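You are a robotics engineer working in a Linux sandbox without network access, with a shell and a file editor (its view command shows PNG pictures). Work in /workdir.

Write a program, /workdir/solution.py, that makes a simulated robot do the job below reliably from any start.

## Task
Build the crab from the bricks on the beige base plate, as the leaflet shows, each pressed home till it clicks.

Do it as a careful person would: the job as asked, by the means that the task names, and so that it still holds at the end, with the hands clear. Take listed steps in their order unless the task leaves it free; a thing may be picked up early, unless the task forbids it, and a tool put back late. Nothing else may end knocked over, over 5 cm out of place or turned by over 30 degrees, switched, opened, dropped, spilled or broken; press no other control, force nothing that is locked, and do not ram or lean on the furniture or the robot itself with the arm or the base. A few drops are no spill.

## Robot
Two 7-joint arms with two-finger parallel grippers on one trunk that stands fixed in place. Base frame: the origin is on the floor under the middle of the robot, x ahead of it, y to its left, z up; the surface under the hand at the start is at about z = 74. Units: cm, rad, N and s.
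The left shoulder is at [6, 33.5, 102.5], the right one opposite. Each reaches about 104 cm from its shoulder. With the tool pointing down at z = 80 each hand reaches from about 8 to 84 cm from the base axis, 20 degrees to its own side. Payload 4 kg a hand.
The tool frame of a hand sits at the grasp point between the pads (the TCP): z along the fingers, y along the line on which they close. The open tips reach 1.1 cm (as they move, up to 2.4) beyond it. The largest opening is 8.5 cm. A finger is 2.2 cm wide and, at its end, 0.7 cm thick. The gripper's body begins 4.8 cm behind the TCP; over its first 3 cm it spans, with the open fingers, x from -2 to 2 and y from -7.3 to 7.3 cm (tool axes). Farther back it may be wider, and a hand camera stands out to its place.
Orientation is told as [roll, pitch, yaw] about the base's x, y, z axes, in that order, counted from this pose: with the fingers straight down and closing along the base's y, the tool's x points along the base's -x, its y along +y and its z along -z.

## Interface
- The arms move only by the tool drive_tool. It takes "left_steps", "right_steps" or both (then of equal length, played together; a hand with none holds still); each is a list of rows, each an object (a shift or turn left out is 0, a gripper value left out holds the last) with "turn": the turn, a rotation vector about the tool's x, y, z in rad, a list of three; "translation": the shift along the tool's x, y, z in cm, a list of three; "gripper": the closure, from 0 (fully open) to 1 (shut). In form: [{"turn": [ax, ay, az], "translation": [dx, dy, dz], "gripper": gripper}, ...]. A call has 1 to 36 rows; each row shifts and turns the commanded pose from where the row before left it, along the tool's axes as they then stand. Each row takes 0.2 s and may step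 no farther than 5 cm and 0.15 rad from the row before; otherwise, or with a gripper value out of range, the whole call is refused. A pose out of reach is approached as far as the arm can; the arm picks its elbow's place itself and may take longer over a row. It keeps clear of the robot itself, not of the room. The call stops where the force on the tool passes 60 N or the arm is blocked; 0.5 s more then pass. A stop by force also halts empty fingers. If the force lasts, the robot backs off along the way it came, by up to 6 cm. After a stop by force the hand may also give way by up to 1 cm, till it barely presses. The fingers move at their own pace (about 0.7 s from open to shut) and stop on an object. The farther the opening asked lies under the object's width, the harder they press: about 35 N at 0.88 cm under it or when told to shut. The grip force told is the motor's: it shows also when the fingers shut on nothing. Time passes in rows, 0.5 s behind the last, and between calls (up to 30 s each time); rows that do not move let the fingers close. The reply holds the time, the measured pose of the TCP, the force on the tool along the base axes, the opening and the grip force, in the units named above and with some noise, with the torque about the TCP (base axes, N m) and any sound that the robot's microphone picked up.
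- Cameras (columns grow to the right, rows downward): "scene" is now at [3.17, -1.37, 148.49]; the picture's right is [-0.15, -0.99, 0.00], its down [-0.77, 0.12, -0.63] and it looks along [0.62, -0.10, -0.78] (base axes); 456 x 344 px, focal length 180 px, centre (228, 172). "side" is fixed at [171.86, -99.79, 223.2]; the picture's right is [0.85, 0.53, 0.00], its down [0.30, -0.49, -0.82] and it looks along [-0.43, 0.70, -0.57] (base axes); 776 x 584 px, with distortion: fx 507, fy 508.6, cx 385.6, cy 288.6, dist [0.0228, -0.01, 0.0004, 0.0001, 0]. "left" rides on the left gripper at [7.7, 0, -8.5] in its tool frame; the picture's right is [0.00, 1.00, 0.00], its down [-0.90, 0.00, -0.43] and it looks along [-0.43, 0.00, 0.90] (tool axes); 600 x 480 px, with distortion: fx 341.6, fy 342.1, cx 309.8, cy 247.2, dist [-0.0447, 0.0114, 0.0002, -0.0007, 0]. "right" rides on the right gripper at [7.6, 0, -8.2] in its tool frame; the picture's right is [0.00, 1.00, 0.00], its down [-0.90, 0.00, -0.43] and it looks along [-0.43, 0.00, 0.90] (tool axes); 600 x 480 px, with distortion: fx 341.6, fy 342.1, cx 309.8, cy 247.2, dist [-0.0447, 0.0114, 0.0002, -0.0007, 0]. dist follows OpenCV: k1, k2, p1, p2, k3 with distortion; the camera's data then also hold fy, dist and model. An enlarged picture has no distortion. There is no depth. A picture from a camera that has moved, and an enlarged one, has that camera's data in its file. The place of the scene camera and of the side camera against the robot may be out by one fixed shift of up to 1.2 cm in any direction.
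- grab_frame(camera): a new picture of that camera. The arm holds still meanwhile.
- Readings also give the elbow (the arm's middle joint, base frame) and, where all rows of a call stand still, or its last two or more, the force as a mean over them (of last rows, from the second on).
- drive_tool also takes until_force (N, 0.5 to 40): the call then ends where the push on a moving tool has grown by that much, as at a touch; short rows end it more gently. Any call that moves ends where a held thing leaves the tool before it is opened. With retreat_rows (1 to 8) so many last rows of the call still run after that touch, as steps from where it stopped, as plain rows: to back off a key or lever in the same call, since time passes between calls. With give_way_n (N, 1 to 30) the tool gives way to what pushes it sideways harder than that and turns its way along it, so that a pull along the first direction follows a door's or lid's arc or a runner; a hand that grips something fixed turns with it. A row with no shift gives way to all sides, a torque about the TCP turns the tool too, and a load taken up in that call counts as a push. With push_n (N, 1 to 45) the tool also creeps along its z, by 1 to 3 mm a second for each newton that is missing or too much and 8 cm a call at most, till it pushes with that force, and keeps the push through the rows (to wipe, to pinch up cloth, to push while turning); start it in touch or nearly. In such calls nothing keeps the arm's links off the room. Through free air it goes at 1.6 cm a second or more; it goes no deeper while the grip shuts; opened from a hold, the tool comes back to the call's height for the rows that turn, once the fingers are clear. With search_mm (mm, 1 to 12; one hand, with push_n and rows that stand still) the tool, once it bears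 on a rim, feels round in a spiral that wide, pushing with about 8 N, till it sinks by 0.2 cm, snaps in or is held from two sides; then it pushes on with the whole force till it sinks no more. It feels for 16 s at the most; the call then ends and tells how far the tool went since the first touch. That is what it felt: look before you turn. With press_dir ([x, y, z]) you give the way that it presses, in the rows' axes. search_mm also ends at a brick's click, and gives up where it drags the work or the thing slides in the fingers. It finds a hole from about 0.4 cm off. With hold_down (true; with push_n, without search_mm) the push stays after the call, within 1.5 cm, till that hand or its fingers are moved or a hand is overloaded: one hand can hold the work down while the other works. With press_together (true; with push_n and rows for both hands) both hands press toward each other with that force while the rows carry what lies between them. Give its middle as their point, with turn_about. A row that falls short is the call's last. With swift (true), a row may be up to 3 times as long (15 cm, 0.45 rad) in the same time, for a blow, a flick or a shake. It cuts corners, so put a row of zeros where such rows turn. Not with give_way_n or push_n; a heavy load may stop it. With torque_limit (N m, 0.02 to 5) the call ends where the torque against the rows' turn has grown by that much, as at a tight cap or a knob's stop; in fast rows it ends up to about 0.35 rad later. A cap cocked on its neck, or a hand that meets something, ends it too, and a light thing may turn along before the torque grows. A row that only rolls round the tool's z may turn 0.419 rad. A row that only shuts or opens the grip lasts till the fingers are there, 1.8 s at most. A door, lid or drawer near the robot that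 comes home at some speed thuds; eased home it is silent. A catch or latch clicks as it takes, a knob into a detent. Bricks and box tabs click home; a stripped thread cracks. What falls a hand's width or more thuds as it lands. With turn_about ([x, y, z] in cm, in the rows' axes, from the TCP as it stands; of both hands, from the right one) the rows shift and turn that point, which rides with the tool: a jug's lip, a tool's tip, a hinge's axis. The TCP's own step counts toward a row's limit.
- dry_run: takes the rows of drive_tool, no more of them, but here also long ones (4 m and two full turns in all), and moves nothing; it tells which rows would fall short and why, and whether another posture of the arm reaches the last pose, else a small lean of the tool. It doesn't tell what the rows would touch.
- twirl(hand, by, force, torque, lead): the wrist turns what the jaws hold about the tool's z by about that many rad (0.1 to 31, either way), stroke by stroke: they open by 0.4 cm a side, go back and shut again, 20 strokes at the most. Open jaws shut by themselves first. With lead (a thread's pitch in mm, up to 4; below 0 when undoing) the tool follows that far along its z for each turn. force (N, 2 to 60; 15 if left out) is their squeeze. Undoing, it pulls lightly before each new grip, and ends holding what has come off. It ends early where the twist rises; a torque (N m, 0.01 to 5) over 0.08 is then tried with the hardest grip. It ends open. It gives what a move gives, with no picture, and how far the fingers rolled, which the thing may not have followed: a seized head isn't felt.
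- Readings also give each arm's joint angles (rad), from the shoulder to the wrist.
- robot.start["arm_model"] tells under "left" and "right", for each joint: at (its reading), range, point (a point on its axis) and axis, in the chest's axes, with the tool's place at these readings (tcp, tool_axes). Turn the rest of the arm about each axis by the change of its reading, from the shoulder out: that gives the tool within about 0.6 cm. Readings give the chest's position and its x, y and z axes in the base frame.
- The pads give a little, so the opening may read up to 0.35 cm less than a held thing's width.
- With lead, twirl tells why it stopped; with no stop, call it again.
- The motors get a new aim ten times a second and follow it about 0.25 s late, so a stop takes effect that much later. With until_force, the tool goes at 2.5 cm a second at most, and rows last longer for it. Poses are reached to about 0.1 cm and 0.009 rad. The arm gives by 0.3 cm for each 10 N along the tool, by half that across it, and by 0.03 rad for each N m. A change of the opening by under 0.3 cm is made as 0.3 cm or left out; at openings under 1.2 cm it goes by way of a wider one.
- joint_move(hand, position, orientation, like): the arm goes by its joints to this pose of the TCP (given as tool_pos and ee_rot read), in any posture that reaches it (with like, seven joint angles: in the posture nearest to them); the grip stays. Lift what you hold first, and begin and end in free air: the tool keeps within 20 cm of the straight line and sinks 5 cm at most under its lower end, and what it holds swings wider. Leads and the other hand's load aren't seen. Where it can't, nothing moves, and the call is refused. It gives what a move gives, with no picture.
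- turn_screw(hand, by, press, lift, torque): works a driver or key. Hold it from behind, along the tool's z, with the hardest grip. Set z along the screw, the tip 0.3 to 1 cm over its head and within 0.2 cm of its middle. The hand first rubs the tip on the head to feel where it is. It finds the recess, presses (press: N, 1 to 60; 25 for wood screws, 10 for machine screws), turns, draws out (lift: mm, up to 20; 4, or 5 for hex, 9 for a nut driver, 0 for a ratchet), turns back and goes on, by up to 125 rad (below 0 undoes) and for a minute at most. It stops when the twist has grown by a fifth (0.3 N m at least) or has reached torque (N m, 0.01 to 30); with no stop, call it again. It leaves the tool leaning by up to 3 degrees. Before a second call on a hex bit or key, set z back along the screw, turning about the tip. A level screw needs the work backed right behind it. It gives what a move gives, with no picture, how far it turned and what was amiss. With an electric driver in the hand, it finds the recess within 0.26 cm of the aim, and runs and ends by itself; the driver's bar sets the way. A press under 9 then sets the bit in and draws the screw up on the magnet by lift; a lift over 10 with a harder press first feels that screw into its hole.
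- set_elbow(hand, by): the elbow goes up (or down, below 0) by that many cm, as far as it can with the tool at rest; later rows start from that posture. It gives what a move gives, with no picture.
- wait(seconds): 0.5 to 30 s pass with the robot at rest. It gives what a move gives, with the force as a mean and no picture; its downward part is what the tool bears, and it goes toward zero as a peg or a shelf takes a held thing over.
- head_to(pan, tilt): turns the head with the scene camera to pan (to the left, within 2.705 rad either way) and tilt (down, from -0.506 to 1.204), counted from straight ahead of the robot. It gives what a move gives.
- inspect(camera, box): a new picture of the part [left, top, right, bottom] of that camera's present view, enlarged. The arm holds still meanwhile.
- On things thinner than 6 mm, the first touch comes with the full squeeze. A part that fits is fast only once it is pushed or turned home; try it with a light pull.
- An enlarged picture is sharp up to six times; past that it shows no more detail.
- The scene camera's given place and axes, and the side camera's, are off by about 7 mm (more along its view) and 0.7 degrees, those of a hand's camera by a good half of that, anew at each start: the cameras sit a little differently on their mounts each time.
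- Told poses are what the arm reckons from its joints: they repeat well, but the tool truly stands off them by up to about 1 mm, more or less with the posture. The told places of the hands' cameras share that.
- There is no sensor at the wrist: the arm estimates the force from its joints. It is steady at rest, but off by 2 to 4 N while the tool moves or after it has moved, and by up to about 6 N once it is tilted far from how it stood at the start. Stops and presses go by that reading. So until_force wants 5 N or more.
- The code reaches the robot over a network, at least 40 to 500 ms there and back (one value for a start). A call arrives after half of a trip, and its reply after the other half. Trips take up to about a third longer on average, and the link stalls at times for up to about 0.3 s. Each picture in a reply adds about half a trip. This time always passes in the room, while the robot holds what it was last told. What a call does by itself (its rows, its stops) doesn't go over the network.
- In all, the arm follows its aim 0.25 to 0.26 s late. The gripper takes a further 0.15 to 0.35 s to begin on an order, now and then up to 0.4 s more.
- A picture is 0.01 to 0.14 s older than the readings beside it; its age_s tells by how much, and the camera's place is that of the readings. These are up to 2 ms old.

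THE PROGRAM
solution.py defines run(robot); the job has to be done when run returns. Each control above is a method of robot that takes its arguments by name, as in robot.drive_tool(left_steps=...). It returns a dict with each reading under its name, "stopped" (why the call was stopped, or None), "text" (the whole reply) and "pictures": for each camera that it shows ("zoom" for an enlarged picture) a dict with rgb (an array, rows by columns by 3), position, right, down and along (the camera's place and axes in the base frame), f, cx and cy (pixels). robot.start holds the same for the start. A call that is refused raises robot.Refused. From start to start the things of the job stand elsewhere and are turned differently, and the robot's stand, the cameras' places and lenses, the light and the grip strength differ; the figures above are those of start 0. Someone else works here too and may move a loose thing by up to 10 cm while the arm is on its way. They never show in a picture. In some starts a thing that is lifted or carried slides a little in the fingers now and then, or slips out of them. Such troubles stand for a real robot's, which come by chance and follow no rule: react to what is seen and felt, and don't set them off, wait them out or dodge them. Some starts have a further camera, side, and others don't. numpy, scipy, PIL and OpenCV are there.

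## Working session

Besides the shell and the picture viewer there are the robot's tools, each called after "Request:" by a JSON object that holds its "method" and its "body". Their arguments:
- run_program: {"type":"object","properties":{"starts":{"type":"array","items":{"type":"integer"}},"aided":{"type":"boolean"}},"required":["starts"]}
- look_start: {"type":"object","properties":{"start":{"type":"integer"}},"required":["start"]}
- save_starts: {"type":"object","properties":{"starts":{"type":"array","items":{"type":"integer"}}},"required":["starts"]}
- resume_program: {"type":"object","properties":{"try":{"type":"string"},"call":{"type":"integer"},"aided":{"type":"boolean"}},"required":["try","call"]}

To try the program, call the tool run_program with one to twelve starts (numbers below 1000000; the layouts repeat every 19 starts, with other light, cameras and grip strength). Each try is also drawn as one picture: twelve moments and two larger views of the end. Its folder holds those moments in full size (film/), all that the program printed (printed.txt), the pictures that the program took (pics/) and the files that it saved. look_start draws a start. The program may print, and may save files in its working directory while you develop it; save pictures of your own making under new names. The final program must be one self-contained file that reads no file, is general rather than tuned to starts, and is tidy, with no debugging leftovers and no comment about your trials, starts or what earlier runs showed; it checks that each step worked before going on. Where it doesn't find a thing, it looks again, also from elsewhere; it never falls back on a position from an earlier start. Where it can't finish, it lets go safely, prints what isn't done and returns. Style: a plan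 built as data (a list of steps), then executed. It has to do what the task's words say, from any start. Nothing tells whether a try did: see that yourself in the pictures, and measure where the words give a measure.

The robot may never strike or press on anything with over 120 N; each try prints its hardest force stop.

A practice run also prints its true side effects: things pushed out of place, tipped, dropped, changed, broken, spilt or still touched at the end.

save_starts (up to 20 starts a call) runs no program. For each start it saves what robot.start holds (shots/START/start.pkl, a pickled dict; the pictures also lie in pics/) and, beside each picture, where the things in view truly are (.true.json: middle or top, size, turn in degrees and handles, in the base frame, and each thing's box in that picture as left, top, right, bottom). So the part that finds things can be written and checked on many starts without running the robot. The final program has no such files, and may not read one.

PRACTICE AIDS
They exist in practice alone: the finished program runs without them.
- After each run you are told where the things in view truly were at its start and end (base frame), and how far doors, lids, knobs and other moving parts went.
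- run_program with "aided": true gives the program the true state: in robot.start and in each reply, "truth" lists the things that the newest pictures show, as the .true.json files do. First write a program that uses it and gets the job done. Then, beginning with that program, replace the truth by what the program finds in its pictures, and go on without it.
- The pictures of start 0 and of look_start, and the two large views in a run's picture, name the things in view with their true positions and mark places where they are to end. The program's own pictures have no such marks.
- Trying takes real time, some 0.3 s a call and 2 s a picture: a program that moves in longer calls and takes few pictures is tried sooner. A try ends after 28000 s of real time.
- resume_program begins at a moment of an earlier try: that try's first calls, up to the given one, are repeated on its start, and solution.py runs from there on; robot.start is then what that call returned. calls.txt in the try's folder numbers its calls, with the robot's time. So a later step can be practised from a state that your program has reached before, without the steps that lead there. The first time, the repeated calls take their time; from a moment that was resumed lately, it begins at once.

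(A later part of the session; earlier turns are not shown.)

Request:
{"method": "run_program", "body": {"starts": [121,306,133,134,135,136], "aided": true}}

```text
start 121: the program ran to its end; ended at 1775 s after 936 calls; force stops 0; side effects: none; picture: runs/044_start121/film.png
truly, at the start (base frame, cm): beige base plate middle [73.1, -12.7, 74.5], turned -80.0 degrees; white two-by-four brick middle [72.4, 27.2, 75.2], turned 79.0 degrees; white two-by-four brick middle [72.1, 8.2, 75.2], turned -93.0 degrees; red two-by-three sloped brick middle [66.0, -50.9, 75.2], turned -72.0 degrees; red two-by-three sloped brick middle [78.0, 15.3, 75.2], turned -63.0 degrees; red two-by-three sloped brick middle [82.4, -30.7, 75.2], turned 101.0 degrees; red two-by-three sloped brick middle [60.2, -42.3, 75.2], turned -117.0 degrees; orange two-by-four brick middle [81.0, 4.7, 75.2], turned -92.0 degrees; orange two-by-four brick middle [53.3, 4.8, 75.2], turned 60.0 degrees; orange two-by-two sloped brick middle [57.9, -33.7, 75.2], turned 71.0 degrees; orange two-by-two sloped brick middle [65.3, 22.7, 75.2], turned -127.0 degrees; red two-by-six brick middle [71.8, -32.9, 75.2], turned -80.0 degrees; red two-by-six brick middle [65.5, -30.7, 75.2], turned -94.0 degrees; red two-by-six brick middle [65.7, 8.5, 75.2], turned -76.0 degrees; red two-by-four brick middle [85.6, 19.1, 75.2], turned 103.0 degrees; red two-by-four sloped brick middle [65.8, 30.1, 75.2], turned 8.0 degrees
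truly, at the end (base frame, cm): beige base plate middle [59.2, -11.2, 74.5], turned -68.0 degrees; white two-by-four brick middle [65.2, -8.8, 75.8], turned 112.0 degrees; white two-by-four brick middle [59.2, -11.2, 75.8], turned -68.0 degrees; red two-by-three sloped brick middle [57.2, -6.0, 75.8], turned 112.0 degrees; red two-by-three sloped brick middle [67.2, -14.0, 75.8], turned -68.0 degrees; red two-by-three sloped brick middle [61.3, -16.4, 75.8], turned -68.0 degrees; red two-by-three sloped brick middle [63.1, -3.6, 75.8], turned 112.0 degrees; orange two-by-four brick middle [56.5, -17.5, 75.8], turned -158.0 degrees; orange two-by-four brick middle [53.0, -8.5, 75.8], turned 22.0 degrees; orange two-by-two sloped brick middle [55.1, -18.1, 77.7], turned -158.0 degrees; orange two-by-two sloped brick middle [51.5, -9.1, 77.7], turned -158.0 degrees; red two-by-six brick middle [61.0, -7.1, 77.7], turned 22.0 degrees; red two-by-six brick middle [62.2, -10.0, 77.7], turned 22.0 degrees; red two-by-six brick middle [63.4, -13.0, 77.7], turned -158.0 degrees; red two-by-four brick middle [63.7, -9.4, 79.6], turned 22.0 degrees; red two-by-four sloped brick middle [64.9, -12.4, 79.7], turned -68.0 degrees
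trying again, as the white 2x4 brick is not where it was seen
trying again, as one white 2x2 brick is missing
trying again, as one white 2x2 brick is missing
trying again, as one white 2x2 brick is missing
trying again, as one white 2x2 brick is missing

start 306: the program ran to its end; ended at 1559 s after 851 calls; force stops 0; side effects: none; picture: runs/044_start306/film.png
truly, at the start (base frame, cm): beige base plate middle [75.0, -11.2, 74.5], turned -116.0 degrees; white two-by-four brick middle [70.9, 29.6, 75.2], turned 103.0 degrees; white two-by-four brick middle [71.0, 7.5, 75.2], turned -76.0 degrees; red two-by-three sloped brick middle [53.7, -48.9, 75.2], turned -64.0 degrees; red two-by-three sloped brick middle [78.1, 21.8, 75.2], turned -104.0 degrees; red two-by-three sloped brick middle [79.7, -28.8, 75.2], turned 85.0 degrees; red two-by-three sloped brick middle [61.1, -44.4, 75.2], turned -91.0 degrees; orange two-by-four brick middle [81.9, 9.4, 75.2], turned -76.0 degrees; orange two-by-four brick middle [55.2, 5.1, 75.2], turned 70.0 degrees; orange two-by-two sloped brick middle [59.7, -36.2, 75.2], turned 47.0 degrees; orange two-by-two sloped brick middle [71.4, 16.0, 75.2], turned -68.0 degrees; red two-by-six brick middle [72.0, -31.9, 75.2], turned -85.0 degrees; red two-by-six brick middle [66.2, -33.0, 75.2], turned -94.0 degrees; red two-by-six brick middle [64.7, 9.4, 75.2], turned -82.0 degrees; red two-by-four brick middle [91.0, 17.8, 75.2], turned 86.0 degrees; red two-by-four sloped brick middle [64.7, 25.1, 75.2], turned 6.0 degrees
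truly, at the end (base frame, cm): beige base plate middle [60.1, -12.1, 74.5], turned -117.0 degrees; white two-by-four brick middle [65.7, -15.1, 75.8], turned 63.0 degrees; white two-by-four brick middle [60.1, -12.1, 75.8], turned -117.0 degrees; red two-by-three sloped brick middle [62.6, -7.2, 75.8], turned 63.0 degrees; red two-by-three sloped brick middle [57.5, -17.1, 75.8], turned -117.0 degrees; red two-by-three sloped brick middle [63.2, -20.0, 75.8], turned -117.0 degrees; red two-by-three sloped brick middle [68.3, -10.1, 75.8], turned 63.0 degrees; orange two-by-four brick middle [53.6, -14.2, 75.8], turned -27.0 degrees; orange two-by-four brick middle [58.0, -5.7, 75.8], turned -27.0 degrees; orange two-by-two sloped brick middle [56.6, -4.9, 77.7], turned 153.0 degrees; orange two-by-two sloped brick middle [52.2, -13.5, 77.7], turned 153.0 degrees; red two-by-six brick middle [64.4, -10.8, 77.7], turned -27.0 degrees; red two-by-six brick middle [62.9, -13.6, 77.7], turned -27.0 degrees; red two-by-six brick middle [61.4, -16.4, 77.7], turned -27.0 degrees; red two-by-four brick middle [64.3, -14.3, 79.7], turned 153.0 degrees; red two-by-four sloped brick middle [62.8, -17.2, 79.7], turned -117.0 degrees
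trying again, as the table was not to be felt
trying again, as the red 2x4 brick slipped out of the fingers

start 133: the program ran to its end; ended at 1671 s after 896 calls; force stops 0; side effects: none; picture: runs/044_start133/film.png
truly, at the start (base frame, cm): beige base plate middle [73.2, -11.7, 74.5], turned -109.0 degrees; white two-by-four brick middle [71.0, 26.2, 75.2], turned 81.0 degrees; white two-by-four brick middle [72.0, 11.1, 75.2], turned -96.0 degrees; red two-by-three sloped brick middle [71.3, -50.0, 75.2], turned -76.0 degrees; red two-by-three sloped brick middle [79.3, 17.2, 75.2], turned -66.0 degrees; red two-by-three sloped brick middle [75.0, -30.1, 75.2], turned 60.0 degrees; red two-by-three sloped brick middle [60.7, -46.5, 75.2], turned -77.0 degrees; orange two-by-four brick middle [78.1, 8.6, 75.2], turned -74.0 degrees; orange two-by-four brick middle [55.0, 8.2, 75.2], turned 96.0 degrees; orange two-by-two sloped brick middle [54.8, -30.0, 75.2], turned 73.0 degrees; orange two-by-two sloped brick middle [71.1, 19.5, 75.2], turned -89.0 degrees; red two-by-six brick middle [83.6, -29.8, 75.2], turned -86.0 degrees; red two-by-six brick middle [66.8, -33.2, 75.2], turned -84.0 degrees; red two-by-six brick middle [65.4, 15.7, 75.2], turned -85.0 degrees; red two-by-four brick middle [87.2, 26.6, 75.2], turned 66.0 degrees; red two-by-four sloped brick middle [64.6, 28.3, 75.2], turned -10.0 degrees
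truly, at the end (base frame, cm): beige base plate middle [57.1, -12.1, 74.5], turned -107.0 degrees; white two-by-four brick middle [63.3, -13.9, 75.8], turned 73.0 degrees; white two-by-four brick middle [57.1, -12.1, 75.8], turned -107.0 degrees; red two-by-three sloped brick middle [61.7, -19.3, 75.8], turned -107.0 degrees; red two-by-three sloped brick middle [55.5, -17.5, 75.8], turned -107.0 degrees; red two-by-three sloped brick middle [64.9, -8.6, 75.8], turned 73.0 degrees; red two-by-three sloped brick middle [58.7, -6.8, 75.8], turned 73.0 degrees; orange two-by-four brick middle [51.2, -15.3, 75.8], turned 163.0 degrees; orange two-by-four brick middle [53.9, -6.1, 75.8], turned 163.0 degrees; orange two-by-two sloped brick middle [52.4, -5.7, 77.7], turned 163.0 degrees; orange two-by-two sloped brick middle [49.6, -14.9, 77.7], turned 163.0 degrees; red two-by-six brick middle [59.3, -16.1, 77.7], turned -17.0 degrees; red two-by-six brick middle [60.2, -13.0, 77.7], turned -17.0 degrees; red two-by-six brick middle [61.1, -10.0, 77.7], turned 163.0 degrees; red two-by-four brick middle [61.7, -13.5, 79.7], turned 163.0 degrees; red two-by-four sloped brick middle [60.8, -16.6, 79.7], turned -107.0 degrees
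trying again, as the white 2x4 brick did not go home
trying again, as the white 2x4 brick slipped out of the fingers
trying again, as the orange 2x4 brick slipped out of the fingers
trying again, as the red 2x6 brick slipped out of the fingers

start 134: the program ran to its end; ended at 1553 s after 835 calls; force stops 0; side effects: none; picture: runs/044_start134/film.png
truly, at the start (base frame, cm): beige base plate middle [66.4, -10.5, 74.5], turned -64.0 degrees; white two-by-four brick middle [70.9, 30.0, 75.2], turned 71.0 degrees; white two-by-four brick middle [71.6, 9.9, 75.2], turned -94.0 degrees; red two-by-three sloped brick middle [61.9, -52.0, 75.2], turned -82.0 degrees; red two-by-three sloped brick middle [76.4, 20.5, 75.2], turned -98.0 degrees; red two-by-three sloped brick middle [78.5, -33.5, 75.2], turned 121.0 degrees; red two-by-three sloped brick middle [63.9, -43.0, 75.2], turned -89.0 degrees; orange two-by-four brick middle [80.2, 8.8, 75.2], turned -86.0 degrees; orange two-by-four brick middle [59.6, 11.2, 75.2], turned 103.0 degrees; orange two-by-two sloped brick middle [55.0, -26.6, 75.2], turned 94.0 degrees; orange two-by-two sloped brick middle [71.3, 18.5, 75.2], turned -90.0 degrees; red two-by-six brick middle [70.6, -33.1, 75.2], turned -86.0 degrees; red two-by-six brick middle [63.8, -33.0, 75.2], turned -89.0 degrees; red two-by-six brick middle [66.5, 16.4, 75.2], turned -88.0 degrees; red two-by-four brick middle [84.3, 22.1, 75.2], turned 57.0 degrees; red two-by-four sloped brick middle [64.4, 30.8, 75.2], turned -9.0 degrees
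truly, at the end (base frame, cm): beige base plate middle [58.5, -8.8, 74.5], turned -62.0 degrees; white two-by-four brick middle [64.2, -5.8, 75.8], turned 118.0 degrees; white two-by-four brick middle [58.5, -8.8, 75.8], turned 118.0 degrees; red two-by-three sloped brick middle [55.9, -3.8, 75.8], turned 118.0 degrees; red two-by-three sloped brick middle [61.1, -13.7, 75.8], turned -62.0 degrees; red two-by-three sloped brick middle [66.8, -10.8, 75.8], turned -62.0 degrees; red two-by-three sloped brick middle [61.6, -0.8, 75.8], turned 118.0 degrees; orange two-by-four brick middle [56.5, -15.3, 75.8], turned -152.0 degrees; orange two-by-four brick middle [52.0, -6.7, 75.8], turned 28.0 degrees; orange two-by-two sloped brick middle [50.6, -7.5, 77.7], turned -152.0 degrees; orange two-by-two sloped brick middle [55.1, -16.0, 77.7], turned -152.0 degrees; red two-by-six brick middle [62.8, -10.1, 77.7], turned -152.0 degrees; red two-by-six brick middle [61.4, -7.3, 77.7], turned -152.0 degrees; red two-by-six brick middle [59.9, -4.5, 77.7], turned -152.0 degrees; red two-by-four brick middle [62.8, -6.5, 79.6], turned 28.0 degrees; red two-by-four sloped brick middle [64.3, -9.4, 79.7], turned -62.0 degrees

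start 135: the program ran to its end; ended at 1480 s after 834 calls; force stops 0; side effects: none; picture: runs/044_start135/film.png
truly, at the start (base frame, cm): beige base plate middle [75.0, -11.2, 74.5], turned -116.0 degrees; white two-by-four brick middle [70.9, 29.6, 75.2], turned 103.0 degrees; white two-by-four brick middle [71.0, 7.5, 75.2], turned -76.0 degrees; red two-by-three sloped brick middle [53.7, -48.9, 75.2], turned -64.0 degrees; red two-by-three sloped brick middle [78.1, 21.8, 75.2], turned -104.0 degrees; red two-by-three sloped brick middle [79.7, -28.8, 75.2], turned 85.0 degrees; red two-by-three sloped brick middle [61.1, -44.4, 75.2], turned -91.0 degrees; orange two-by-four brick middle [81.9, 9.4, 75.2], turned -76.0 degrees; orange two-by-four brick middle [55.2, 5.1, 75.2], turned 70.0 degrees; orange two-by-two sloped brick middle [59.7, -36.2, 75.2], turned 47.0 degrees; orange two-by-two sloped brick middle [71.4, 16.0, 75.2], turned -68.0 degrees; red two-by-six brick middle [72.0, -31.9, 75.2], turned -85.0 degrees; red two-by-six brick middle [66.2, -33.0, 75.2], turned -94.0 degrees; red two-by-six brick middle [64.7, 9.4, 75.2], turned -82.0 degrees; red two-by-four brick middle [91.0, 17.8, 75.2], turned 86.0 degrees; red two-by-four sloped brick middle [64.7, 25.1, 75.2], turned 6.0 degrees
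truly, at the end (base frame, cm): beige base plate middle [59.6, -13.1, 74.5], turned -112.0 degrees; white two-by-four brick middle [65.5, -15.5, 75.8], turned 68.0 degrees; white two-by-four brick middle [59.6, -13.1, 75.8], turned -112.0 degrees; red two-by-three sloped brick middle [61.7, -7.9, 75.8], turned 68.0 degrees; red two-by-three sloped brick middle [57.5, -18.3, 75.8], turned -112.0 degrees; red two-by-three sloped brick middle [63.4, -20.7, 75.8], turned -112.0 degrees; red two-by-three sloped brick middle [67.6, -10.3, 75.8], turned 68.0 degrees; orange two-by-four brick middle [53.3, -15.7, 75.8], turned -22.0 degrees; orange two-by-four brick middle [56.9, -6.8, 75.8], turned -22.0 degrees; orange two-by-two sloped brick middle [55.5, -6.2, 77.7], turned 158.0 degrees; orange two-by-two sloped brick middle [51.9, -15.1, 77.7], turned 158.0 degrees; red two-by-six brick middle [63.8, -11.3, 77.7], turned -22.0 degrees; red two-by-six brick middle [62.6, -14.3, 77.7], turned -22.0 degrees; red two-by-six brick middle [61.4, -17.3, 77.7], turned -22.0 degrees; red two-by-four brick middle [64.0, -14.9, 79.7], turned 158.0 degrees; red two-by-four sloped brick middle [62.8, -17.9, 79.7], turned -112.0 degrees
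trying again, as the table was not to be felt

start 136: the program ran to its end; ended at 1571 s after 815 calls; force stops 0; side effects: none; picture: runs/044_start136/film.png
truly, at the start (base frame, cm): beige base plate middle [71.3, -13.4, 74.5], turned -112.0 degrees; white two-by-four brick middle [71.1, 28.9, 75.2], turned 81.0 degrees; white two-by-four brick middle [71.8, 8.1, 75.2], turned -80.0 degrees; red two-by-three sloped brick middle [66.5, -51.6, 75.2], turned -74.0 degrees; red two-by-three sloped brick middle [87.8, 14.3, 75.2], turned -89.0 degrees; red two-by-three sloped brick middle [81.4, -34.0, 75.2], turned 69.0 degrees; red two-by-three sloped brick middle [60.3, -46.2, 75.2], turned -105.0 degrees; orange two-by-four brick middle [81.0, 4.1, 75.2], turned -70.0 degrees; orange two-by-four brick middle [55.8, 4.0, 75.2], turned 76.0 degrees; orange two-by-two sloped brick middle [53.6, -30.8, 75.2], turned 98.0 degrees; orange two-by-two sloped brick middle [72.8, 21.0, 75.2], turned -106.0 degrees; red two-by-six brick middle [71.5, -32.3, 75.2], turned -87.0 degrees; red two-by-six brick middle [65.8, -31.6, 75.2], turned -89.0 degrees; red two-by-six brick middle [64.7, 9.6, 75.2], turned -94.0 degrees; red two-by-four brick middle [89.0, 25.3, 75.2], turned 128.0 degrees; red two-by-four sloped brick middle [62.9, 29.7, 75.2], turned -2.0 degrees
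truly, at the end (base frame, cm): beige base plate middle [59.8, -13.6, 74.5], turned -113.0 degrees; white two-by-four brick middle [65.6, -16.2, 75.8], turned 67.0 degrees; white two-by-four brick middle [59.7, -13.6, 75.8], turned -113.0 degrees; red two-by-three sloped brick middle [62.0, -8.5, 75.8], turned 67.0 degrees; red two-by-three sloped brick middle [57.5, -18.7, 75.8], turned -113.0 degrees; red two-by-three sloped brick middle [63.4, -21.3, 75.8], turned -113.0 degrees; red two-by-three sloped brick middle [67.8, -11.0, 75.8], turned 67.0 degrees; orange two-by-four brick middle [53.4, -16.1, 75.8], turned -23.0 degrees; orange two-by-four brick middle [57.3, -7.3, 75.8], turned 157.0 degrees; orange two-by-two sloped brick middle [55.8, -6.7, 77.7], turned 157.0 degrees; orange two-by-two sloped brick middle [52.0, -15.5, 77.7], turned 157.0 degrees; red two-by-six brick middle [64.0, -11.9, 77.7], turned -23.0 degrees; red two-by-six brick middle [62.7, -14.9, 77.7], turned -23.0 degrees; red two-by-six brick middle [61.4, -17.8, 77.7], turned 157.0 degrees; red two-by-four brick middle [64.1, -15.5, 79.7], turned 157.0 degrees; red two-by-four sloped brick middle [62.9, -18.4, 79.7], turned -113.0 degrees
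```

```bash
cd /workdir; dev/R runs/044_* | sed 's/#[0-9]* EDGE[^;]*;\?//g' | cut -c1-220 | grep -v "^ *[0-9]* *$"
```

```text
runs/044_start121 t 1775 grip 21.2 Fmax 41 ['end #936 2535s real, cpu 289']
  clicks 11111111111111111111 presses 11111111111111111111 rings 11111111111111111111
   0 #52 the white 2x4 is not where it was seen
   17 #710 one white 2x2 is missing; #734 one white 2x2 is missing; #758 one white 2x2 is missing; #782 one white 2x2 is missing
   19  #934 LOOSE 0; #934 LOOSE 0
runs/044_start133 t 1671 grip 44.0 Fmax 37 ['end #896 2551s real, cpu 272']
  clicks 11111111111111111111 presses 11111111111111111111 rings 41111321311111211111
   0 #83 the white 2x4 did not go home
   1 left#137; #138 the white 2x4 slipped out of the fingers
   7 left#364; #365 the orange 2x4 slipped out of the fingers
   11 left#542; #543 the red 2x6 slipped out of the fingers
   19  #894 LOOSE 0; #894 LOOSE 0
runs/044_start134 t 1552 grip 38.0 Fmax 51 ['end #835 2369s real, cpu 224']
  clicks 11111111111111112111 presses 11111111111111111111 rings 11111111111111111111
   16 POP#690
   19  #833 LOOSE 0; #833 LOOSE 0
runs/044_start135 t 1480 grip 20.9 Fmax 38 ['end #834 2266s real, cpu 266']
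  clicks 11111111111111111111 presses 11111111111111111111 rings 11111111321111111121
   -1 #19 the table was not to be felt
   19  #832 LOOSE 0; #832 LOOSE 0
runs/044_start136 t 1570 grip 25.4 Fmax 43 ['end #815 2273s real, cpu 200']
  clicks 11111111111111111111 presses 11111111111111111111 rings 11111111111111111132
   19  #813 LOOSE 0; #813 LOOSE 0
runs/044_start306 t 1559 grip 42.4 Fmax 55 ['end #851 2371s real, cpu 259']
  clicks 11111111111111112111 presses 11111111111111111111 rings 11111111111111111111
   -1 #19 the table was not to be felt
   13 left#565; #566 the red 2x4 slipped out of the fingers; 
   16 POP#705
   19  #849 LOOSE 0; #849 LOOSE 0
```

```bash
cd /workdir && dev/S 0 24 runs/044_start306 | cut -c1-150; dev/S 0 24 runs/044_start135 | grep -A4 "tune" | head -12 | cut -c1-150
```

```text
> survey [[56,20,24,.00]] #2 2s
.3 2 l 6 [49.96 36.13 93.99] [.0 .003 .43] F [.9 -1.1 -.5] w 8.53 .1
.4 4 r 4 [55.97 -20.0 97.99] [.0 .0 -.133] F [-.4 .2 -.1] w 8.53 .0
 saw #5 5 of 4 plate (74.36 -11.43 73.74 y-115.5 t.4)
.6 9 r 5 [49.98 -36.03 93.98] [-.002 .0 -.456] F [-.3 .5 -.6] w 8.53 .2
.7 11 l 5 [56.01 20.08 98.04] [.0 -.004 .138] F [1.3 -.6 -1.4] w 8.53 .0
 saw #8 11 of 14 plate (75.40 -12.04 74.59 y-116.3 t.7)
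< survey [view#5,view#8]
> tune left #8 20s
.9 16 l 7 [61.57 18.57 79.47] [.002 -.004 .138] F [.0 -1.0 .7] w 1.01 .1
.10 19 l 16 [61.51 18.6 76.41] [.002 -.002 .138] F [-.1 -.3 1.3] w 1.01 .1 touch
.11 21 l 6 [70.47 17.93 89.99] [-.002 .0 .234] F [1.2 -.7 .2] w 8.53 .1
 saw #12 4 of 15
.13 27 l 16 [63.82 19.88 89.99] [.0 .002 2.332] F [1.3 -.9 -.6] w 8.53 .1
 saw #14 5 of 15
.15 34 l 17 [65.5 13.16 90.03] [.002 -.005 -1.852] F [.0 -.2 .0] w 8.53 .1
 saw #16 3 of 16
 calibration [1.7040e-01 -5.8410e-01 1.4405e+00 1.4000e-03 -5.0000e-03 -1.9000e-03] table 74.03517716810047
 calibration [.179 -.581 1.4378 .0015 -.0054 -.002 ] table 74.03517716810047
> tune right #16 182s
.17 66 l 8 [50.01 36.0 94.0] [.0 .0 -1.463] F [-.2 -.7 -.2] w 8.53 .1
.18 68 r 8 [60.37 -16.46 79.44] [-.002 .004 -.098] F [-1.2 2.3 .0] w 1.05 .0
.19 71 r 16 [60.47 -16.51 77.2] [-.002 .004 -.098] F [-1.1 -.3 -2.2] w 1.05 .1 touch
!! trying again as the table was not to be felt
> survey [[54,34,32,.00],[56,20,24,.00],[72,28,24,.20],[70,8,24,.30]] #19 210s
.20 74 r 10 [53.92 -34.68 106.04] [-.002 -.004 -.423] F [.1 .9 -.1] w 8.53 .0
 saw #21 8 of 20 plate (74.19 -11.27 73.60 y-115.5 t.4)
.22 78 r 5 [55.87 -22.11 97.92] [.0 -.002 -.18] F [-.7 .3 .7] w 8.53 .1
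 saw #23 6 of 20 plate (74.31 -11.39 73.76 y-115.5 t.5)
.24 84 r 5 [71.9 -25.78 98.04] [.08 -.183 -.291] F [.7 .0 1.2] w 8.53 .0
< survey [view#21,view#23,view#25,view#27]
> tune left #8 27s
.9 16 l 7 [60.51 18.52 79.5] [-.003 -.002 .133] F [3.4 -.9 -.3] w .96 .1
.10 19 l 16 [60.43 18.48 76.41] [-.003 -.002 .133] F [1.5 -2.1 .5] w .96 .7 touch
.11 21 l 6 [69.49 17.93 90.05] [.0 .003 .227] F [1.9 -.9 -1.0] w 8.52 .0
 saw #12 10 of 16
--
> tune right #16 201s
.17 67 l 8 [50.08 36.02 94.11] [.002 .002 -1.464] F [2.0 -1.0 -1.7] w 8.52 .0
.18 69 r 8 [60.56 -16.45 79.56] [.003 .0 -.099] F [.1 -.5 .3] w .92 .0
.19 71 r 16 [60.58 -16.41 77.49] [.002 .0 -.101] F [-.1 -.9 .1] w .96 .3 touch
!! trying again as the table was not to be felt
```

```bash
cd /workdir && ls runs/044_start306/pics | head -8; cat dev/pics.py; dev/S 16 20 runs/042_start306 | cut -c1-150;  dev/S 16 20 runs/041_start306 | cut -c1-150; dev/S 24 50 runs/044_start306 | grep -A4 "tune" | cut -c1-150
```

```text
000_left.json
000_left.png
000_right.json
000_right.png
000_scene.json
000_scene.png
000_side.json
000_side.png
# sheet of the zoom pictures of a run between two picture numbers
import sys,glob,re,json
from PIL import Image, ImageDraw
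run,a,b=sys.argv[1],int(sys.argv[2]),int(sys.argv[3])
num=lambda s:int(re.search(r'(\d+)_zoom',s).group(1))
ps=[p for p in sorted(glob.glob(run+'/pics/*_zoom.png'),key=num) if a<=num(p)<=b][:16]
W,H=450,360; cols=4
im=Image.new('RGB',(W*cols,H*((len(ps)+cols-1)//cols)))
for i,p in enumerate(ps):
    t=Image.open(p).convert('RGB').resize((W,H)); ImageDraw.Draw(t).text((5,5),'%d %s'%(num(p),json.load(open(p[:-3]+'json'))['position']),fill='yellow')
    im.paste(t,(W*(i%cols),H*(i//cols)))
im.save('dev/a.png')
 saw #16 2 of 15
 calibration [.1413 -.5345 1.4117 .0032 -.0033 -.0023] table 74.04517716810048
 calibration [.1469 -.5274 1.4128 .0035 -.0035 -.0024] table 74.04517716810048
> tune right #16 166s
.17 66 l 8 [50.02 35.99 94.07] [.0 -.002 -1.462] F [.7 -1.4 -1.4] w 8.53 .1
.18 68 r 8 [60.42 -16.5 79.45] [-.002 .004 -.096] F [.3 2.0 .8] w 1.01 .0
.19 71 r 16 [60.47 -16.54 76.38] [-.002 .002 -.098] F [.7 -1.2 2.6] w 1.01 .1 touch
.20 73 r 6 [69.91 -15.55 89.99] [-.004 .0 -.199] F [1.0 .6 1.2] w 8.53 .0
 saw #16 4 of 16
 calibration [.1787 -.5654 1.4133 .0021 -.0047 -.0022] table 74.03517716810047
 calibration [.1846 -.5596 1.413 .0024 -.005 -.0023] table 74.03517716810047
> tune right #16 158s
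.17 63 l 8 [49.93 35.96 93.99] [.002 -.002 -1.461] F [.2 -1.8 -.6] w 8.53 .1
.18 65 r 8 [60.36 -16.38 79.52] [-.002 .002 -.094] F [1.3 1.8 -1.0] w 1.01 .0
.19 68 r 16 [60.36 -16.37 76.38] [-.002 .002 -.094] F [.4 2.2 1.3] w 1.01 .1 touch
.20 70 r 6 [69.86 -15.64 90.02] [.0 .0 -.199] F [2.4 1.1 .5] w 8.53 .0
> tune right #36 288s
.37 115 l 9 [50.12 36.02 94.18] [.002 .0 .476] F [.4 -1.1 -.7] w 8.53 .0
.38 117 r 8 [59.95 -15.94 79.44] [.0 -.005 -.089] F [1.3 .1 -.2] w .97 .0
.39 120 r 16 [59.92 -15.91 76.37] [.0 -.005 -.089] F [.6 1.6 1.4] w .97 .0 touch
.40 122 r 7 [69.82 -14.99 94.97] [.004 .003 -.189] F [-.2 .3 .1] w 8.48 .0
```

```bash
cd /workdir && dev/S 690 815 runs/044_start121 | grep -v "^\.\|^ fit" | cut -c1-150 | head -90; grep -n "white 2x2" runs/044_start121/log.txt | grep -v "  fit" | head -20 | cut -c1-200
```

```text
< press -.04
> stand_back step11[16] #691 1876s
< stand_back [-.046 .001 .165 -.001 -.015 0. ]
== state 694 built 17
> take step11[17] #694 1880s
> search_for white 2x2 1 #694 1880s
> survey #694 1880s
 saw #696 1 of 2 plate (58.22 -11.63 73.99 y-72.2 t.2)
 saw #698 1 of 2 plate (58.32 -11.68 74.05 y-72.2 t.1)
 saw #700 0 of 2
 saw #702 1 of 2
 saw #705 2 of 2
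 saw #707 2 of 2
 saw #709 1 of 2
 saw #711 1 of 2
< survey [view#696,view#698,view#700,view#702]
!! trying again as one white 2x2 is missing
== state 711 built 17
> recover step11[17] #711 1908s
 saw #714 1 of 2 plate (58.32 -11.69 74.06 y-72.2 t.0)
 saw #716 1 of 2 plate (58.43 -11.77 74.16 y-72.3 t.2)
 saw #718 1 of 2 plate (58.29 -11.74 74.10 y-72.2 t.2)
 stray None None
> search_for white 2x2 1 #718 1933s
> survey #718 1933s
 saw #720 1 of 2 plate (58.20 -11.62 74.05 y-72.2 t.1)
 saw #722 1 of 2 plate (58.31 -11.65 74.05 y-72.3 t.1)
 saw #724 0 of 2
 saw #726 1 of 2
 saw #729 2 of 2
 saw #731 3 of 2 plate (58.59 -11.64 74.10 y-72.6 t.2)
 saw #733 0 of 2
 saw #735 1 of 2
< survey [view#720,view#722,view#724,view#726]
!! trying again as one white 2x2 is missing
== state 735 built 17
> recover step11[17] #735 1972s
 saw #738 1 of 2 plate (58.34 -11.65 74.04 y-72.2 t.1)
 saw #740 1 of 2 plate (58.38 -11.70 74.07 y-72.2 t.2)
 saw #742 1 of 2 plate (58.29 -11.71 74.10 y-72.2 t.3)
 stray None None
> search_for white 2x2 1 #742 1997s
> survey #742 1997s
 saw #744 1 of 2 plate (58.22 -11.62 74.00 y-72.2 t.1)
 saw #746 1 of 2 plate (58.30 -11.64 74.03 y-72.2 t.1)
 saw #748 0 of 2
 saw #750 1 of 2
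 saw #753 2 of 2
 saw #755 2 of 2
 saw #757 1 of 2
 saw #759 1 of 2
< survey [view#744,view#746,view#748,view#750]
!! trying again as one white 2x2 is missing
== state 759 built 17
> recover step11[17] #759 2033s
 saw #762 1 of 2 plate (58.37 -11.72 74.08 y-72.2 t.1)
 saw #764 1 of 2 plate (58.35 -11.79 74.09 y-72.3 t.4)
 saw #766 1 of 2 plate (58.30 -11.78 74.11 y-72.2 t.3)
 stray None None
> search_for white 2x2 1 #766 2058s
> survey #766 2058s
 saw #768 1 of 2 plate (58.19 -11.62 74.01 y-72.2 t.2)
 saw #770 1 of 2 plate (58.28 -11.64 74.04 y-72.2 t.1)
 saw #772 0 of 2
 saw #774 0 of 2
 saw #777 2 of 2
 saw #779 2 of 2
 saw #781 0 of 2
 saw #783 1 of 2
< survey [view#768,view#770,view#772,view#774]
!! trying again as one white 2x2 is missing
== state 783 built 17
> recover step11[17] #783 2095s
 saw #786 1 of 3
 saw #788 0 of 3
 saw #790 1 of 3
 stray white 2x2(78.65 -42.14 76.09 y161.6 t3.0) [.05 -.01 -1. ]
> grip_in_place step11[17] white 2x2(78.65 -42.14 76.09 y161.6 t3.0) #790 2119s
> righting_grip white 2x2(78.65 -42.14 76.09 y161.6 t3.0) #790 2119s
< righting_grip [right,grip(78.18 -43.30 76.67 y-108.0 t36.2)w3.16]
> put_down #795 2132s
== state 799 built 17
> recover step11[17] #799 2151s
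 saw #801 0 of 2
 saw #803 0 of 2
 saw #805 0 of 2
 stray white 2x2(70.51 -41.16 75.64 y149.5 t89.6) [0. -1. .01]
> grip_in_place step11[17] white 2x2(70.51 -41.16 75.64 y149.5 t89.6) #805 2174s
> righting_grip white 2x2(70.51 -41.16 75.64 y149.5 t89.6) #805 2174s
< righting_grip [right,grip(69.31 -43.21 77.35 y-120.6 t35.5)w3.16]
1159:> pick left white 2x2 brick(54.86 18.84 74.10 y60.3 t0.0) grip(54.86 18.84 77.08 y-119.7 t0.0)w3.16 #657 1793s
1170:> pick right white 2x2 brick(59.51 3.99 74.07 y89.9 t0.0) grip(59.51 3.99 77.05 y179.9 t0.0)w3.16 #666 1811s
1225:> search_for white 2x2 brick 1 #694 1880s
1245:!! trying again, as one white 2x2 brick is missing
1256:> search_for white 2x2 brick 1 #718 1933s
1276:!! trying again, as one white 2x2 brick is missing
1287:> search_for white 2x2 brick 1 #742 1997s
1307:!! trying again, as one white 2x2 brick is missing
1318:> search_for white 2x2 brick 1 #766 2058s
1338:!! trying again, as one white 2x2 brick is missing
1348:  stray white 2x2 brick(78.65 -42.14 76.09 y161.6 t3.0) [ 0.05 -0.01 -1.  ]
1349:> grip_in_place step11[17] white 2x2 brick(78.65 -42.14 76.09 y161.6 t3.0) #790 2119s
1350:> righting_grip white 2x2 brick(78.65 -42.14 76.09 y161.6 t3.0) #790 2119s
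1369:  stray white 2x2 brick(70.51 -41.16 75.64 y149.5 t89.6) [ 0.   -1.    0.01]
1370:> grip_in_place step11[17] white 2x2 brick(70.51 -41.16 75.64 y149.5 t89.6) #805 2174s
1371:> righting_grip white 2x2 brick(70.51 -41.16 75.64 y149.5 t89.6) #805 2174s
1384:> pick right white 2x2 brick(69.54 -43.50 74.06 y-29.9 t0.0) grip(69.54 -43.50 77.04 y60.1 t0.0)w3.16 #814 2213s
```

```bash
cd /workdir && dev/S 683 702 runs/044_start134 | grep -v "^ fit" | cut -c1-150; dev/S 700 716 runs/044_start306 | grep -v "^ fit" | cut -c1-150
```

```text
.684 1296 r 5 [57.17 -6.42 82.06] [.0 -.003 -2.669] F [1.0 -.8 1.7] w 3.15 37.6 touch
< touch_down (57.21 -6.38 81.66 y27.3 t.2)
> find_studs step11[16] (57.21 -6.38 81.66 y27.3 t.2) #684 1929s
.685 1302 r 24 [57.21 -6.21 81.89] [-.002 .009 -2.667] F [1.8 .5 2.5] w 3.15 37.5
< find_studs True
.687 1304 r 4 [57.19 -6.25 81.67] [-.002 .004 -2.667] F [2.4 1.0 10.5] w 3.15 37.5 heard: click
.688 1305 r 4 [57.19 -6.25 81.66] [.002 .005 -2.667] F [2.2 .2 19.8] w 3.15 37.7
.689 1306 r 1 [57.17 -6.25 81.67] [.0 .01 -2.667] F [.8 -2.2 4.4] w 3.15 37.9
> stand_back step11[16] #689 1954s
.690 1308 r 3 [57.13 -6.23 84.07] [-.009 .014 -2.667] F [.9 -2.4 -.7] w 4.03 .0 heard: pop
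.691 1309 r 4 [57.14 -6.25 86.56] [-.009 .014 -2.667] F [2.6 -3.2 .1] w 6.04 .1
< stand_back [-.004 .006 -0. .004 -.01 -.001]
> press step11[16] [0. 0. 2.34] 54 #692 1960s
.693 1312 r 3 [57.12 -6.23 84.63] [-.002 .003 -2.667] F [1.0 -2.1 2.6] w .0 27.0
.694 1314 r 6 [57.22 -6.11 83.26] [-.003 .005 -2.667] F [-.1 -1.3 4.9] w .0 26.9 heard: click
.695 1316 r 4 [57.23 -6.08 83.24] [-.004 .018 -2.667] F [2.2 .7 14.3] w .0 28.1
.696 1317 r 4 [57.26 -6.06 83.24] [-.002 .007 -2.667] F [1.5 -2.0 21.6] w .0 27.7
.697 1319 r 4 [57.26 -6.07 83.24] [-.005 .009 -2.669] F [1.6 -2.3 32.7] w .0 27.6
.698 1320 r 4 [57.26 -6.05 83.23] [.0 .003 -2.666] F [3.0 -1.2 41.4] w .0 27.7
.699 1322 r 4 [57.24 -6.07 83.23] [-.002 .012 -2.665] F [3.4 -1.0 50.4] w .0 28.4
.700 1324 r 4 [57.31 -6.08 83.26] [-.004 .005 -2.667] F [-.6 -2.1 2.8] w .0 26.6 the arm was blocked; the com stops so far: 1
.701 1324 r 1 [57.34 -6.04 83.25] [-.003 .009 -2.665] F [.4 -.7 3.3] w .0 27.6 stops so far: 1
< press -.08
> stand_back step11[16] #701 1998s
.702 1326 r 2 [57.26 -6.05 85.54] [-.003 .007 -2.667] F [1.4 -2.5 -.5] w .0 26.8 stops so far: 1
.700 1312 r 24 [59.67 -9.37 81.75] [.005 .011 2.65] F [2.1 -.8 2.0] w 3.15 42.4
< find_studs True
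.702 1314 r 4 [59.61 -9.4 81.45] [.002 .009 2.65] F [3.2 .0 5.3] w 3.15 42.7 heard: click
.703 1316 r 4 [59.62 -9.42 81.43] [-.004 .002 2.649] F [3.1 -.3 15.1] w 3.15 42.8
.704 1316 r 1 [59.56 -9.4 81.45] [.002 .012 2.654] F [2.1 1.0 .0] w 3.15 42.8
> stand_back step11[16] #704 1960s
.705 1318 r 3 [59.61 -9.39 83.86] [.009 .016 2.655] F [.9 .3 -1.2] w 4.03 .1 heard: pop
.706 1319 r 4 [59.66 -9.42 86.38] [.009 .016 2.655] F [1.1 1.0 -.2] w 6.05 .1
< stand_back [-.001 .002 .035 -.004 -.005 .002]
> press step11[16] [0. 0. 2.34] 54 #707 1966s
.708 1322 r 3 [59.46 -9.45 84.51] [.0 .012 2.663] F [.6 .1 .7] w .0 28.8
.709 1324 r 6 [59.55 -9.45 83.13] [.005 .003 2.655] F [1.0 .9 1.4] w .0 28.7 touch heard: click
.710 1326 r 4 [59.53 -9.47 83.11] [.003 .007 2.653] F [3.6 .6 8.6] w .0 28.6
.711 1327 r 4 [59.53 -9.46 83.1] [.005 .007 2.653] F [2.1 .0 17.6] w .0 28.2
.712 1329 r 4 [59.54 -9.47 83.09] [.004 .003 2.655] F [3.2 1.3 25.3] w .0 28.3
.713 1330 r 4 [59.54 -9.47 83.08] [.007 .003 2.655] F [3.9 1.0 36.5] w .0 33.3
.714 1331 r 4 [59.53 -9.47 83.08] [.005 .006 2.655] F [3.0 .3 46.5] w .0 32.8
.715 1333 r 4 [59.53 -9.46 83.08] [.002 .005 2.655] F [3.1 .1 54.6] w .0 33.1
.716 1334 r 3 [59.5 -9.45 83.12] [.005 .005 2.655] F [-.2 -1.2 3.6] w .0 28.2
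< press -.03
> stand_back step11[16] #716 1993s
```

```bash
cd /workdir && grep "^> pick.*white 2x2" runs/041_start121/log.txt | cut -c1-150; grep -n "^> pick\|^> drag\|^> set_aside" runs/044_start121/log.txt | cut -c1-150 | sed 's/ brick//' | awk '{print}' | grep "(7[0-9]\.[0-9]* -[345]\|(8[0-9]\.[0-9]* -[345]"; grep "  saw" runs/044_start121/log.txt | awk '{print $2,$5}' | uniq -f1 | tr '\n' ' '; python dev/pics.py runs/044_start121 26 42
```

```text
> pick left white 2x2 brick(54.93 18.80 74.11 y59.3 t0.1) grip(54.94 18.79 77.09 y-30.7 t0.1)w3.16 #559 1524s
> pick right white 2x2 brick(59.48 4.01 74.10 y119.8 t0.0) grip(59.48 4.01 77.08 y29.8 t0.0)w3.16 #568 1540s
> pick right white 2x2 brick(59.52 4.11 74.10 y30.1 t0.0) grip(59.52 4.11 77.08 y30.1 t0.0)w3.16 #578 1572s
> pick right white 2x2 brick(78.61 -41.94 74.08 y73.0 t0.0) grip(78.48 -41.92 77.05 y163.0 t3.4)w3.16 #645 1726s
> pick right white 2x2 brick(62.58 -27.09 74.06 y-179.8 t0.0) grip(62.58 -27.09 77.04 y0.2 t0.0)w3.16 #654 1743s
> pick right white 2x2 brick(61.07 -28.51 74.06 y60.1 t0.0) grip(61.07 -28.51 77.04 y-29.9 t0.0)w3.16 #685 1852s
417:> pick right red 2x3 sloped(82.55 -30.67 74.01 y101.4 t0.0) grip(82.35 -31.27 76.97 y101.3 t8.0)w3.16 #246 908s
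814:> pick right red 2x6(71.87 -32.76 73.98 y100.8 t0.1) grip(71.86 -32.76 76.96 y100.8 t0.1)w3.16 #464 1336s
#5 5 #8 15 #12 16 #21 18 #27 6 #29 7 #31 8 #33 12 #36 19 #38 20 #53 19 #97 18 #135 17 #164 16 #210 15 #248 14 #284 13 #313 12 #351 11 #387 10 #438 9 #466 8 #497 7 #536 6 #591 5 #621 4 #660 3 #696 2 #786 3 #801 2 #816 3 #844 2 #881 1 #935 0 
```

View /workdir/runs/044_start121/film.png

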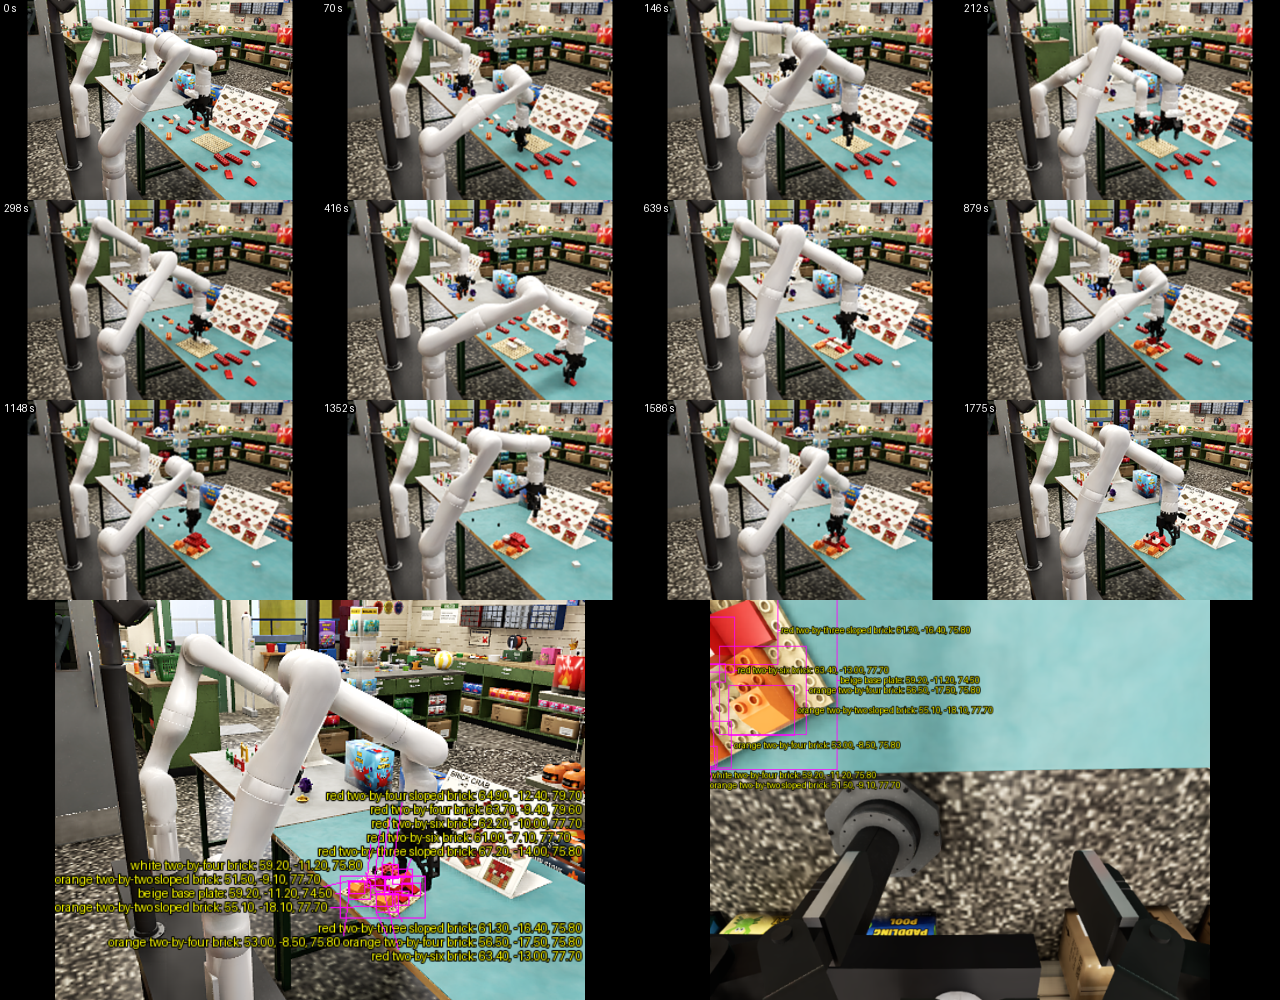

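```bash
cd /workdir && cat dev/off.py; ls runs/044_start121/pics | grep zoom.png | wc -l;  ls runs/044_start121/pics | tail -3; sed -n 330,461p src/2_vision.py
```

```text
# offline access to the pictures of a run without the shim
import sys,json,glob; sys.path.insert(0,'/workdir/dev')
from draw import *; from sheet import sheet
def mount_of(run,name):
    import pickle
    f=sorted(glob.glob(run+'/pics/000_%s.json'%name))[0]; p=json.load(open(f))
    R=np.array([[0,1,0],[-.9015,0,-.4328],[-.4328,0,.9015]]).T
    return pose((7.7,0,-8.5) if name=='left' else (7.6,0,-8.2),Rotation.from_matrix(R).as_matrix())
def get(run,n,name,corr=np.eye(4),width=8.5):
    f=run+'/pics/%03d_zoom.json'%n
    p=json.load(open(f)); p['rgb']=cv2.imread(f[:-4]+'png')[...,::-1]
    v=View(p,mount_of(run,name),corr,hand_hulls(width,0.12 if np.any(corr!=np.eye(4)) else 0.6)); v.rgb=p['rgb']
    return v
def fmt(T): return '(%.2f %.2f %.2f y%.1f)'%(*T[:3,3],np.degrees(yaw_of(T)))
219
990_zoom.png
992_zoom.json
992_zoom.png
        bricks.append(brick)
        taken = filled(chart.cells(brick), blob.shape)
        chart.labels[taken] = UNSEEN
        rest = opened(blob & ~grown(taken, 2), 5)
        if rest.sum() >= blob.sum():
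            break
        blob = rest
    return bricks


def heights(things, low, cell, count, z):
    """A square map of the height at which something laid on the things would rest."""
    ys, xs = np.mgrid[:count, :count] * cell
    ground = np.full(xs.shape, z, np.float32)
    for kind, T in things:
        local = apply(np.linalg.inv(T), np.dstack([xs + low[0], ys + low[1], np.full(xs.shape, T[2, 3])]))
        roofs = kind.shape.planes[kind.shape.planes[:, 2] > 0.1]
        top = (-(local[..., :2] @ roofs[:, :2].T + roofs[:, 3]) / roofs[:, 2]).min(axis=2)
        top += STUD_H * (top > kind.shape.size[2] - STUD_H - 0.01)
        under = (abs(local[..., :2]) < kind.shape.size[:2] - 0.2).all(axis=2)
        ground = np.where(under, np.maximum(ground, T[2, 3] + top), ground)
    return ground


def unexplained(view, colour, known):
    """A score for each pixel: above 0 where it has the colour, though no known or large thing accounts for it."""
    score, unknown = np.array(SUITS[colour], np.float32)[view.labels], view.labels != TABLE
    for thing in known:
        inside = grown(view.silhouette(thing), 1)
        suits = np.array(SUITS[thing.kind.colour], np.float32)[view.labels]
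        score[inside & (suits >= score)] = -0.5 if thing.kind is PLATE else 0 if thing.kind.colour == colour else -0.3
        unknown &= ~inside
    radius = 3.2 * view.f / (view.eye[2] - TABLE_HEIGHT)
    large = distances_to(distances_to(~unknown) > radius) < radius + 3
    return np.where(large & (score > -0.3), np.float32(-0.3), score)


class StraySearch:
    """Trial poses of a brick, each let down on the known things, climb toward the best match with some views."""

    CELL, COUNT = 0.15, 240

    def __init__(self, views, kind, near, known, z):
        self.views, self.shape, self.near, self.random = views, kind.shape, near[:2], np.random.default_rng(0)
        self.low = self.near - self.CELL * self.COUNT / 2
        self.ground = heights(known, self.low, self.CELL, self.COUNT, z)
        body = self.shape.body_samples
        self.rim = np.r_[:body:max(1, body // 90), body:len(self.shape.points):8]
        self.skin, self.normals, self.areas = self.shape.skin(self.random, 90)
        self.pictures = [self.layers(view, kind, known) for view in views]

    @staticmethod
    def layers(view, kind, known):
        """For each pixel: how well its colour suits the brick, and the strength and heading of its edge."""
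        gx, gy = (cv2.Sobel(view.smooth, cv2.CV_32F, *order) / 8 for order in ((1, 0), (0, 1)))
        tensor = np.dstack([(gx * gx).sum(axis=2), (gx * gy).sum(axis=2), (gy * gy).sum(axis=2)])
        tensor /= (tensor[..., 0] + tensor[..., 2] + 60)[..., None]
        layers = np.dstack([unexplained(view, kind.colour, known), tensor * ~view.covered[..., None]])
        return np.pad(cv2.GaussianBlur(layers, (0, 0), 1.2), ((1, 1), (1, 1), (0, 0)))

    def judge(self, xy, rotations):
        """The middles of the trial bricks once let down, and their merits."""
        def turned(vectors):
            return vectors.astype(np.float32) @ rotations.transpose(0, 2, 1).astype(np.float32)

        def read(view, picture, points):
            uv = np.clip(np.rint(view.project(points)[0]).astype(int) + 1, 0, np.array(picture.shape[1::-1]) - 1)
            return picture[uv[..., 1], uv[..., 0]]

        shape, rim, middle = self.shape, self.rim, self.shape.size * UP / 2
        edge, faces = turned(shape.points[rim] - middle), turned(self.normals)
        cells = np.clip(np.rint((edge[..., :2] + (xy - self.low)[:, None]) / self.CELL).astype(int), 0, self.COUNT - 1)
        centres = np.c_[xy, (self.ground[cells[..., 1], cells[..., 0]] - edge[..., 2]).max(axis=1)]
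        edge, surface = edge + centres[:, None], turned(self.skin - middle) + centres[:, None]
        merit = 0
        for view, picture in zip(self.views, self.pictures):
            sight = (view.eye - centres) / np.linalg.norm(view.eye - centres, axis=1)[:, None]
            facing = np.maximum(faces @ sight[..., None], 0)[..., 0]
            merit += (facing * read(view, picture, surface)[..., 0]) @ self.areas
            local = (sight[:, None] @ rotations)[:, 0]
            front1, front2 = local @ shape.face1[rim].T > 0, local @ shape.face2[rim].T > 0
            shown = front1 | (front2 & (rim < shape.body_samples))
            along = view.project(edge + 0.01 * turned(shape.tangents[rim]))[0] - view.project(edge)[0]
            tx, ty = np.moveaxis(along / (np.linalg.norm(along, axis=2)[..., None] + 1e-9), 2, 0)
            _, gxx, gxy, gyy = np.moveaxis(read(view, picture, edge), 2, 0)
            across = ty * ty * gxx - 2 * tx * ty * gxy + tx * tx * gyy
            merit += (shown * (across - 0.15)).mean(axis=1) * self.areas.sum() * 0.6
        return centres, merit

    def judge_all(self, xy, turns):
        results = [self.judge(xy[i:i + 1500], turns[i:i + 1500].as_matrix()) for i in range(0, len(xy), 1500)]
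        return (np.concatenate(column) for column in zip(*results))

    def best_poses(self, trials=24000, brood=6000):
        """Poses about the brick's middle, the best first."""
        random = self.random
        on_faces = [Rotation.align_vectors([-UP], [plane[:3]])[0] for plane in self.shape.planes]
        lying = Rotation.concatenate(on_faces + [Rotation.identity()] * 3)
        leans = Rotation.from_rotvec(random.normal(0, 0.4, (trials, 3)) * (random.random((trials, 1)) < 0.4))
        headings = Rotation.from_rotvec(random.uniform(-np.pi, np.pi, (trials, 1)) * UP)
        turns = leans * headings * lying[random.integers(len(lying), size=trials)]
        centres, merit = self.judge_all(self.near + random.normal(0, 4, (trials, 2)), turns)
        for spread, keep in zip(np.geomspace(0.7, 0.08, 14), np.geomspace(600, 60, 14).astype(int)):
            parents = np.repeat(np.argsort(-merit)[:keep], brood // keep)
            jolts = random.normal(0, spread, (len(parents), 5)) * (random.random((len(parents), 5)) < 0.6)
            jolts[::brood // keep] = 0
            turns = Rotation.from_rotvec(jolts[:, 2:] / (self.shape.radius + 0.5)) * turns[parents]
            centres, merit = self.judge_all(centres[parents, :2] + jolts[:, :2], turns)
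            winners = merit.reshape(keep, -1).argmax(axis=1) + np.arange(keep) * (brood // keep)
            centres, merit, turns = centres[winners], merit[winners], turns[winners]
        return [pose(centres[i], turns[i].as_matrix()) for i in np.argsort(-merit)]


def find_stray(views, kind, near, known, z):
    """A brick that rests in any attitude near a place; None if nothing there looks like it."""
    starts = []
    for T in StraySearch(views, kind, near, known, z).best_poses():
        if len(starts) < 6 and all(np.linalg.norm(step_between(T, other)) > 0.5 for other in starts):
            starts.append(T)
    flips = [pose(rotation=turn(vector)) @ pose(-kind.shape.size * UP / 2) for vector in (0 * UP, *np.pi * np.eye(3))]
    leeway = (0.5, 0.5, 0.5, 0.15, 0.15, 0.15 * (kind is not BLACK_ROUND))
    result = max((fit(views, alone(kind), T @ flip, leeway, blockers=known) for T in starts for flip in flips),
                 key=lambda result: result.evidence)
    return Thing(kind, result.pose) if is_real(views, kind, result, known) else None


def is_real(views, kind, result, known):
    """A stray brick shows its colour where none is expected or, amid bricks of that colour, very clear edges."""
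    covers = [view.silhouette(Thing(kind, result.pose)) & ~view.covered for view in views]
    scores = np.concatenate([unexplained(view, kind.colour, known)[cover] for view, cover in zip(views, covers)])
    odd = scores.sum() / max(len(scores), 1)
    return result.outline > 0.48 and (odd > 0.25 or odd > -0.05 and result.support > 0.55)
```

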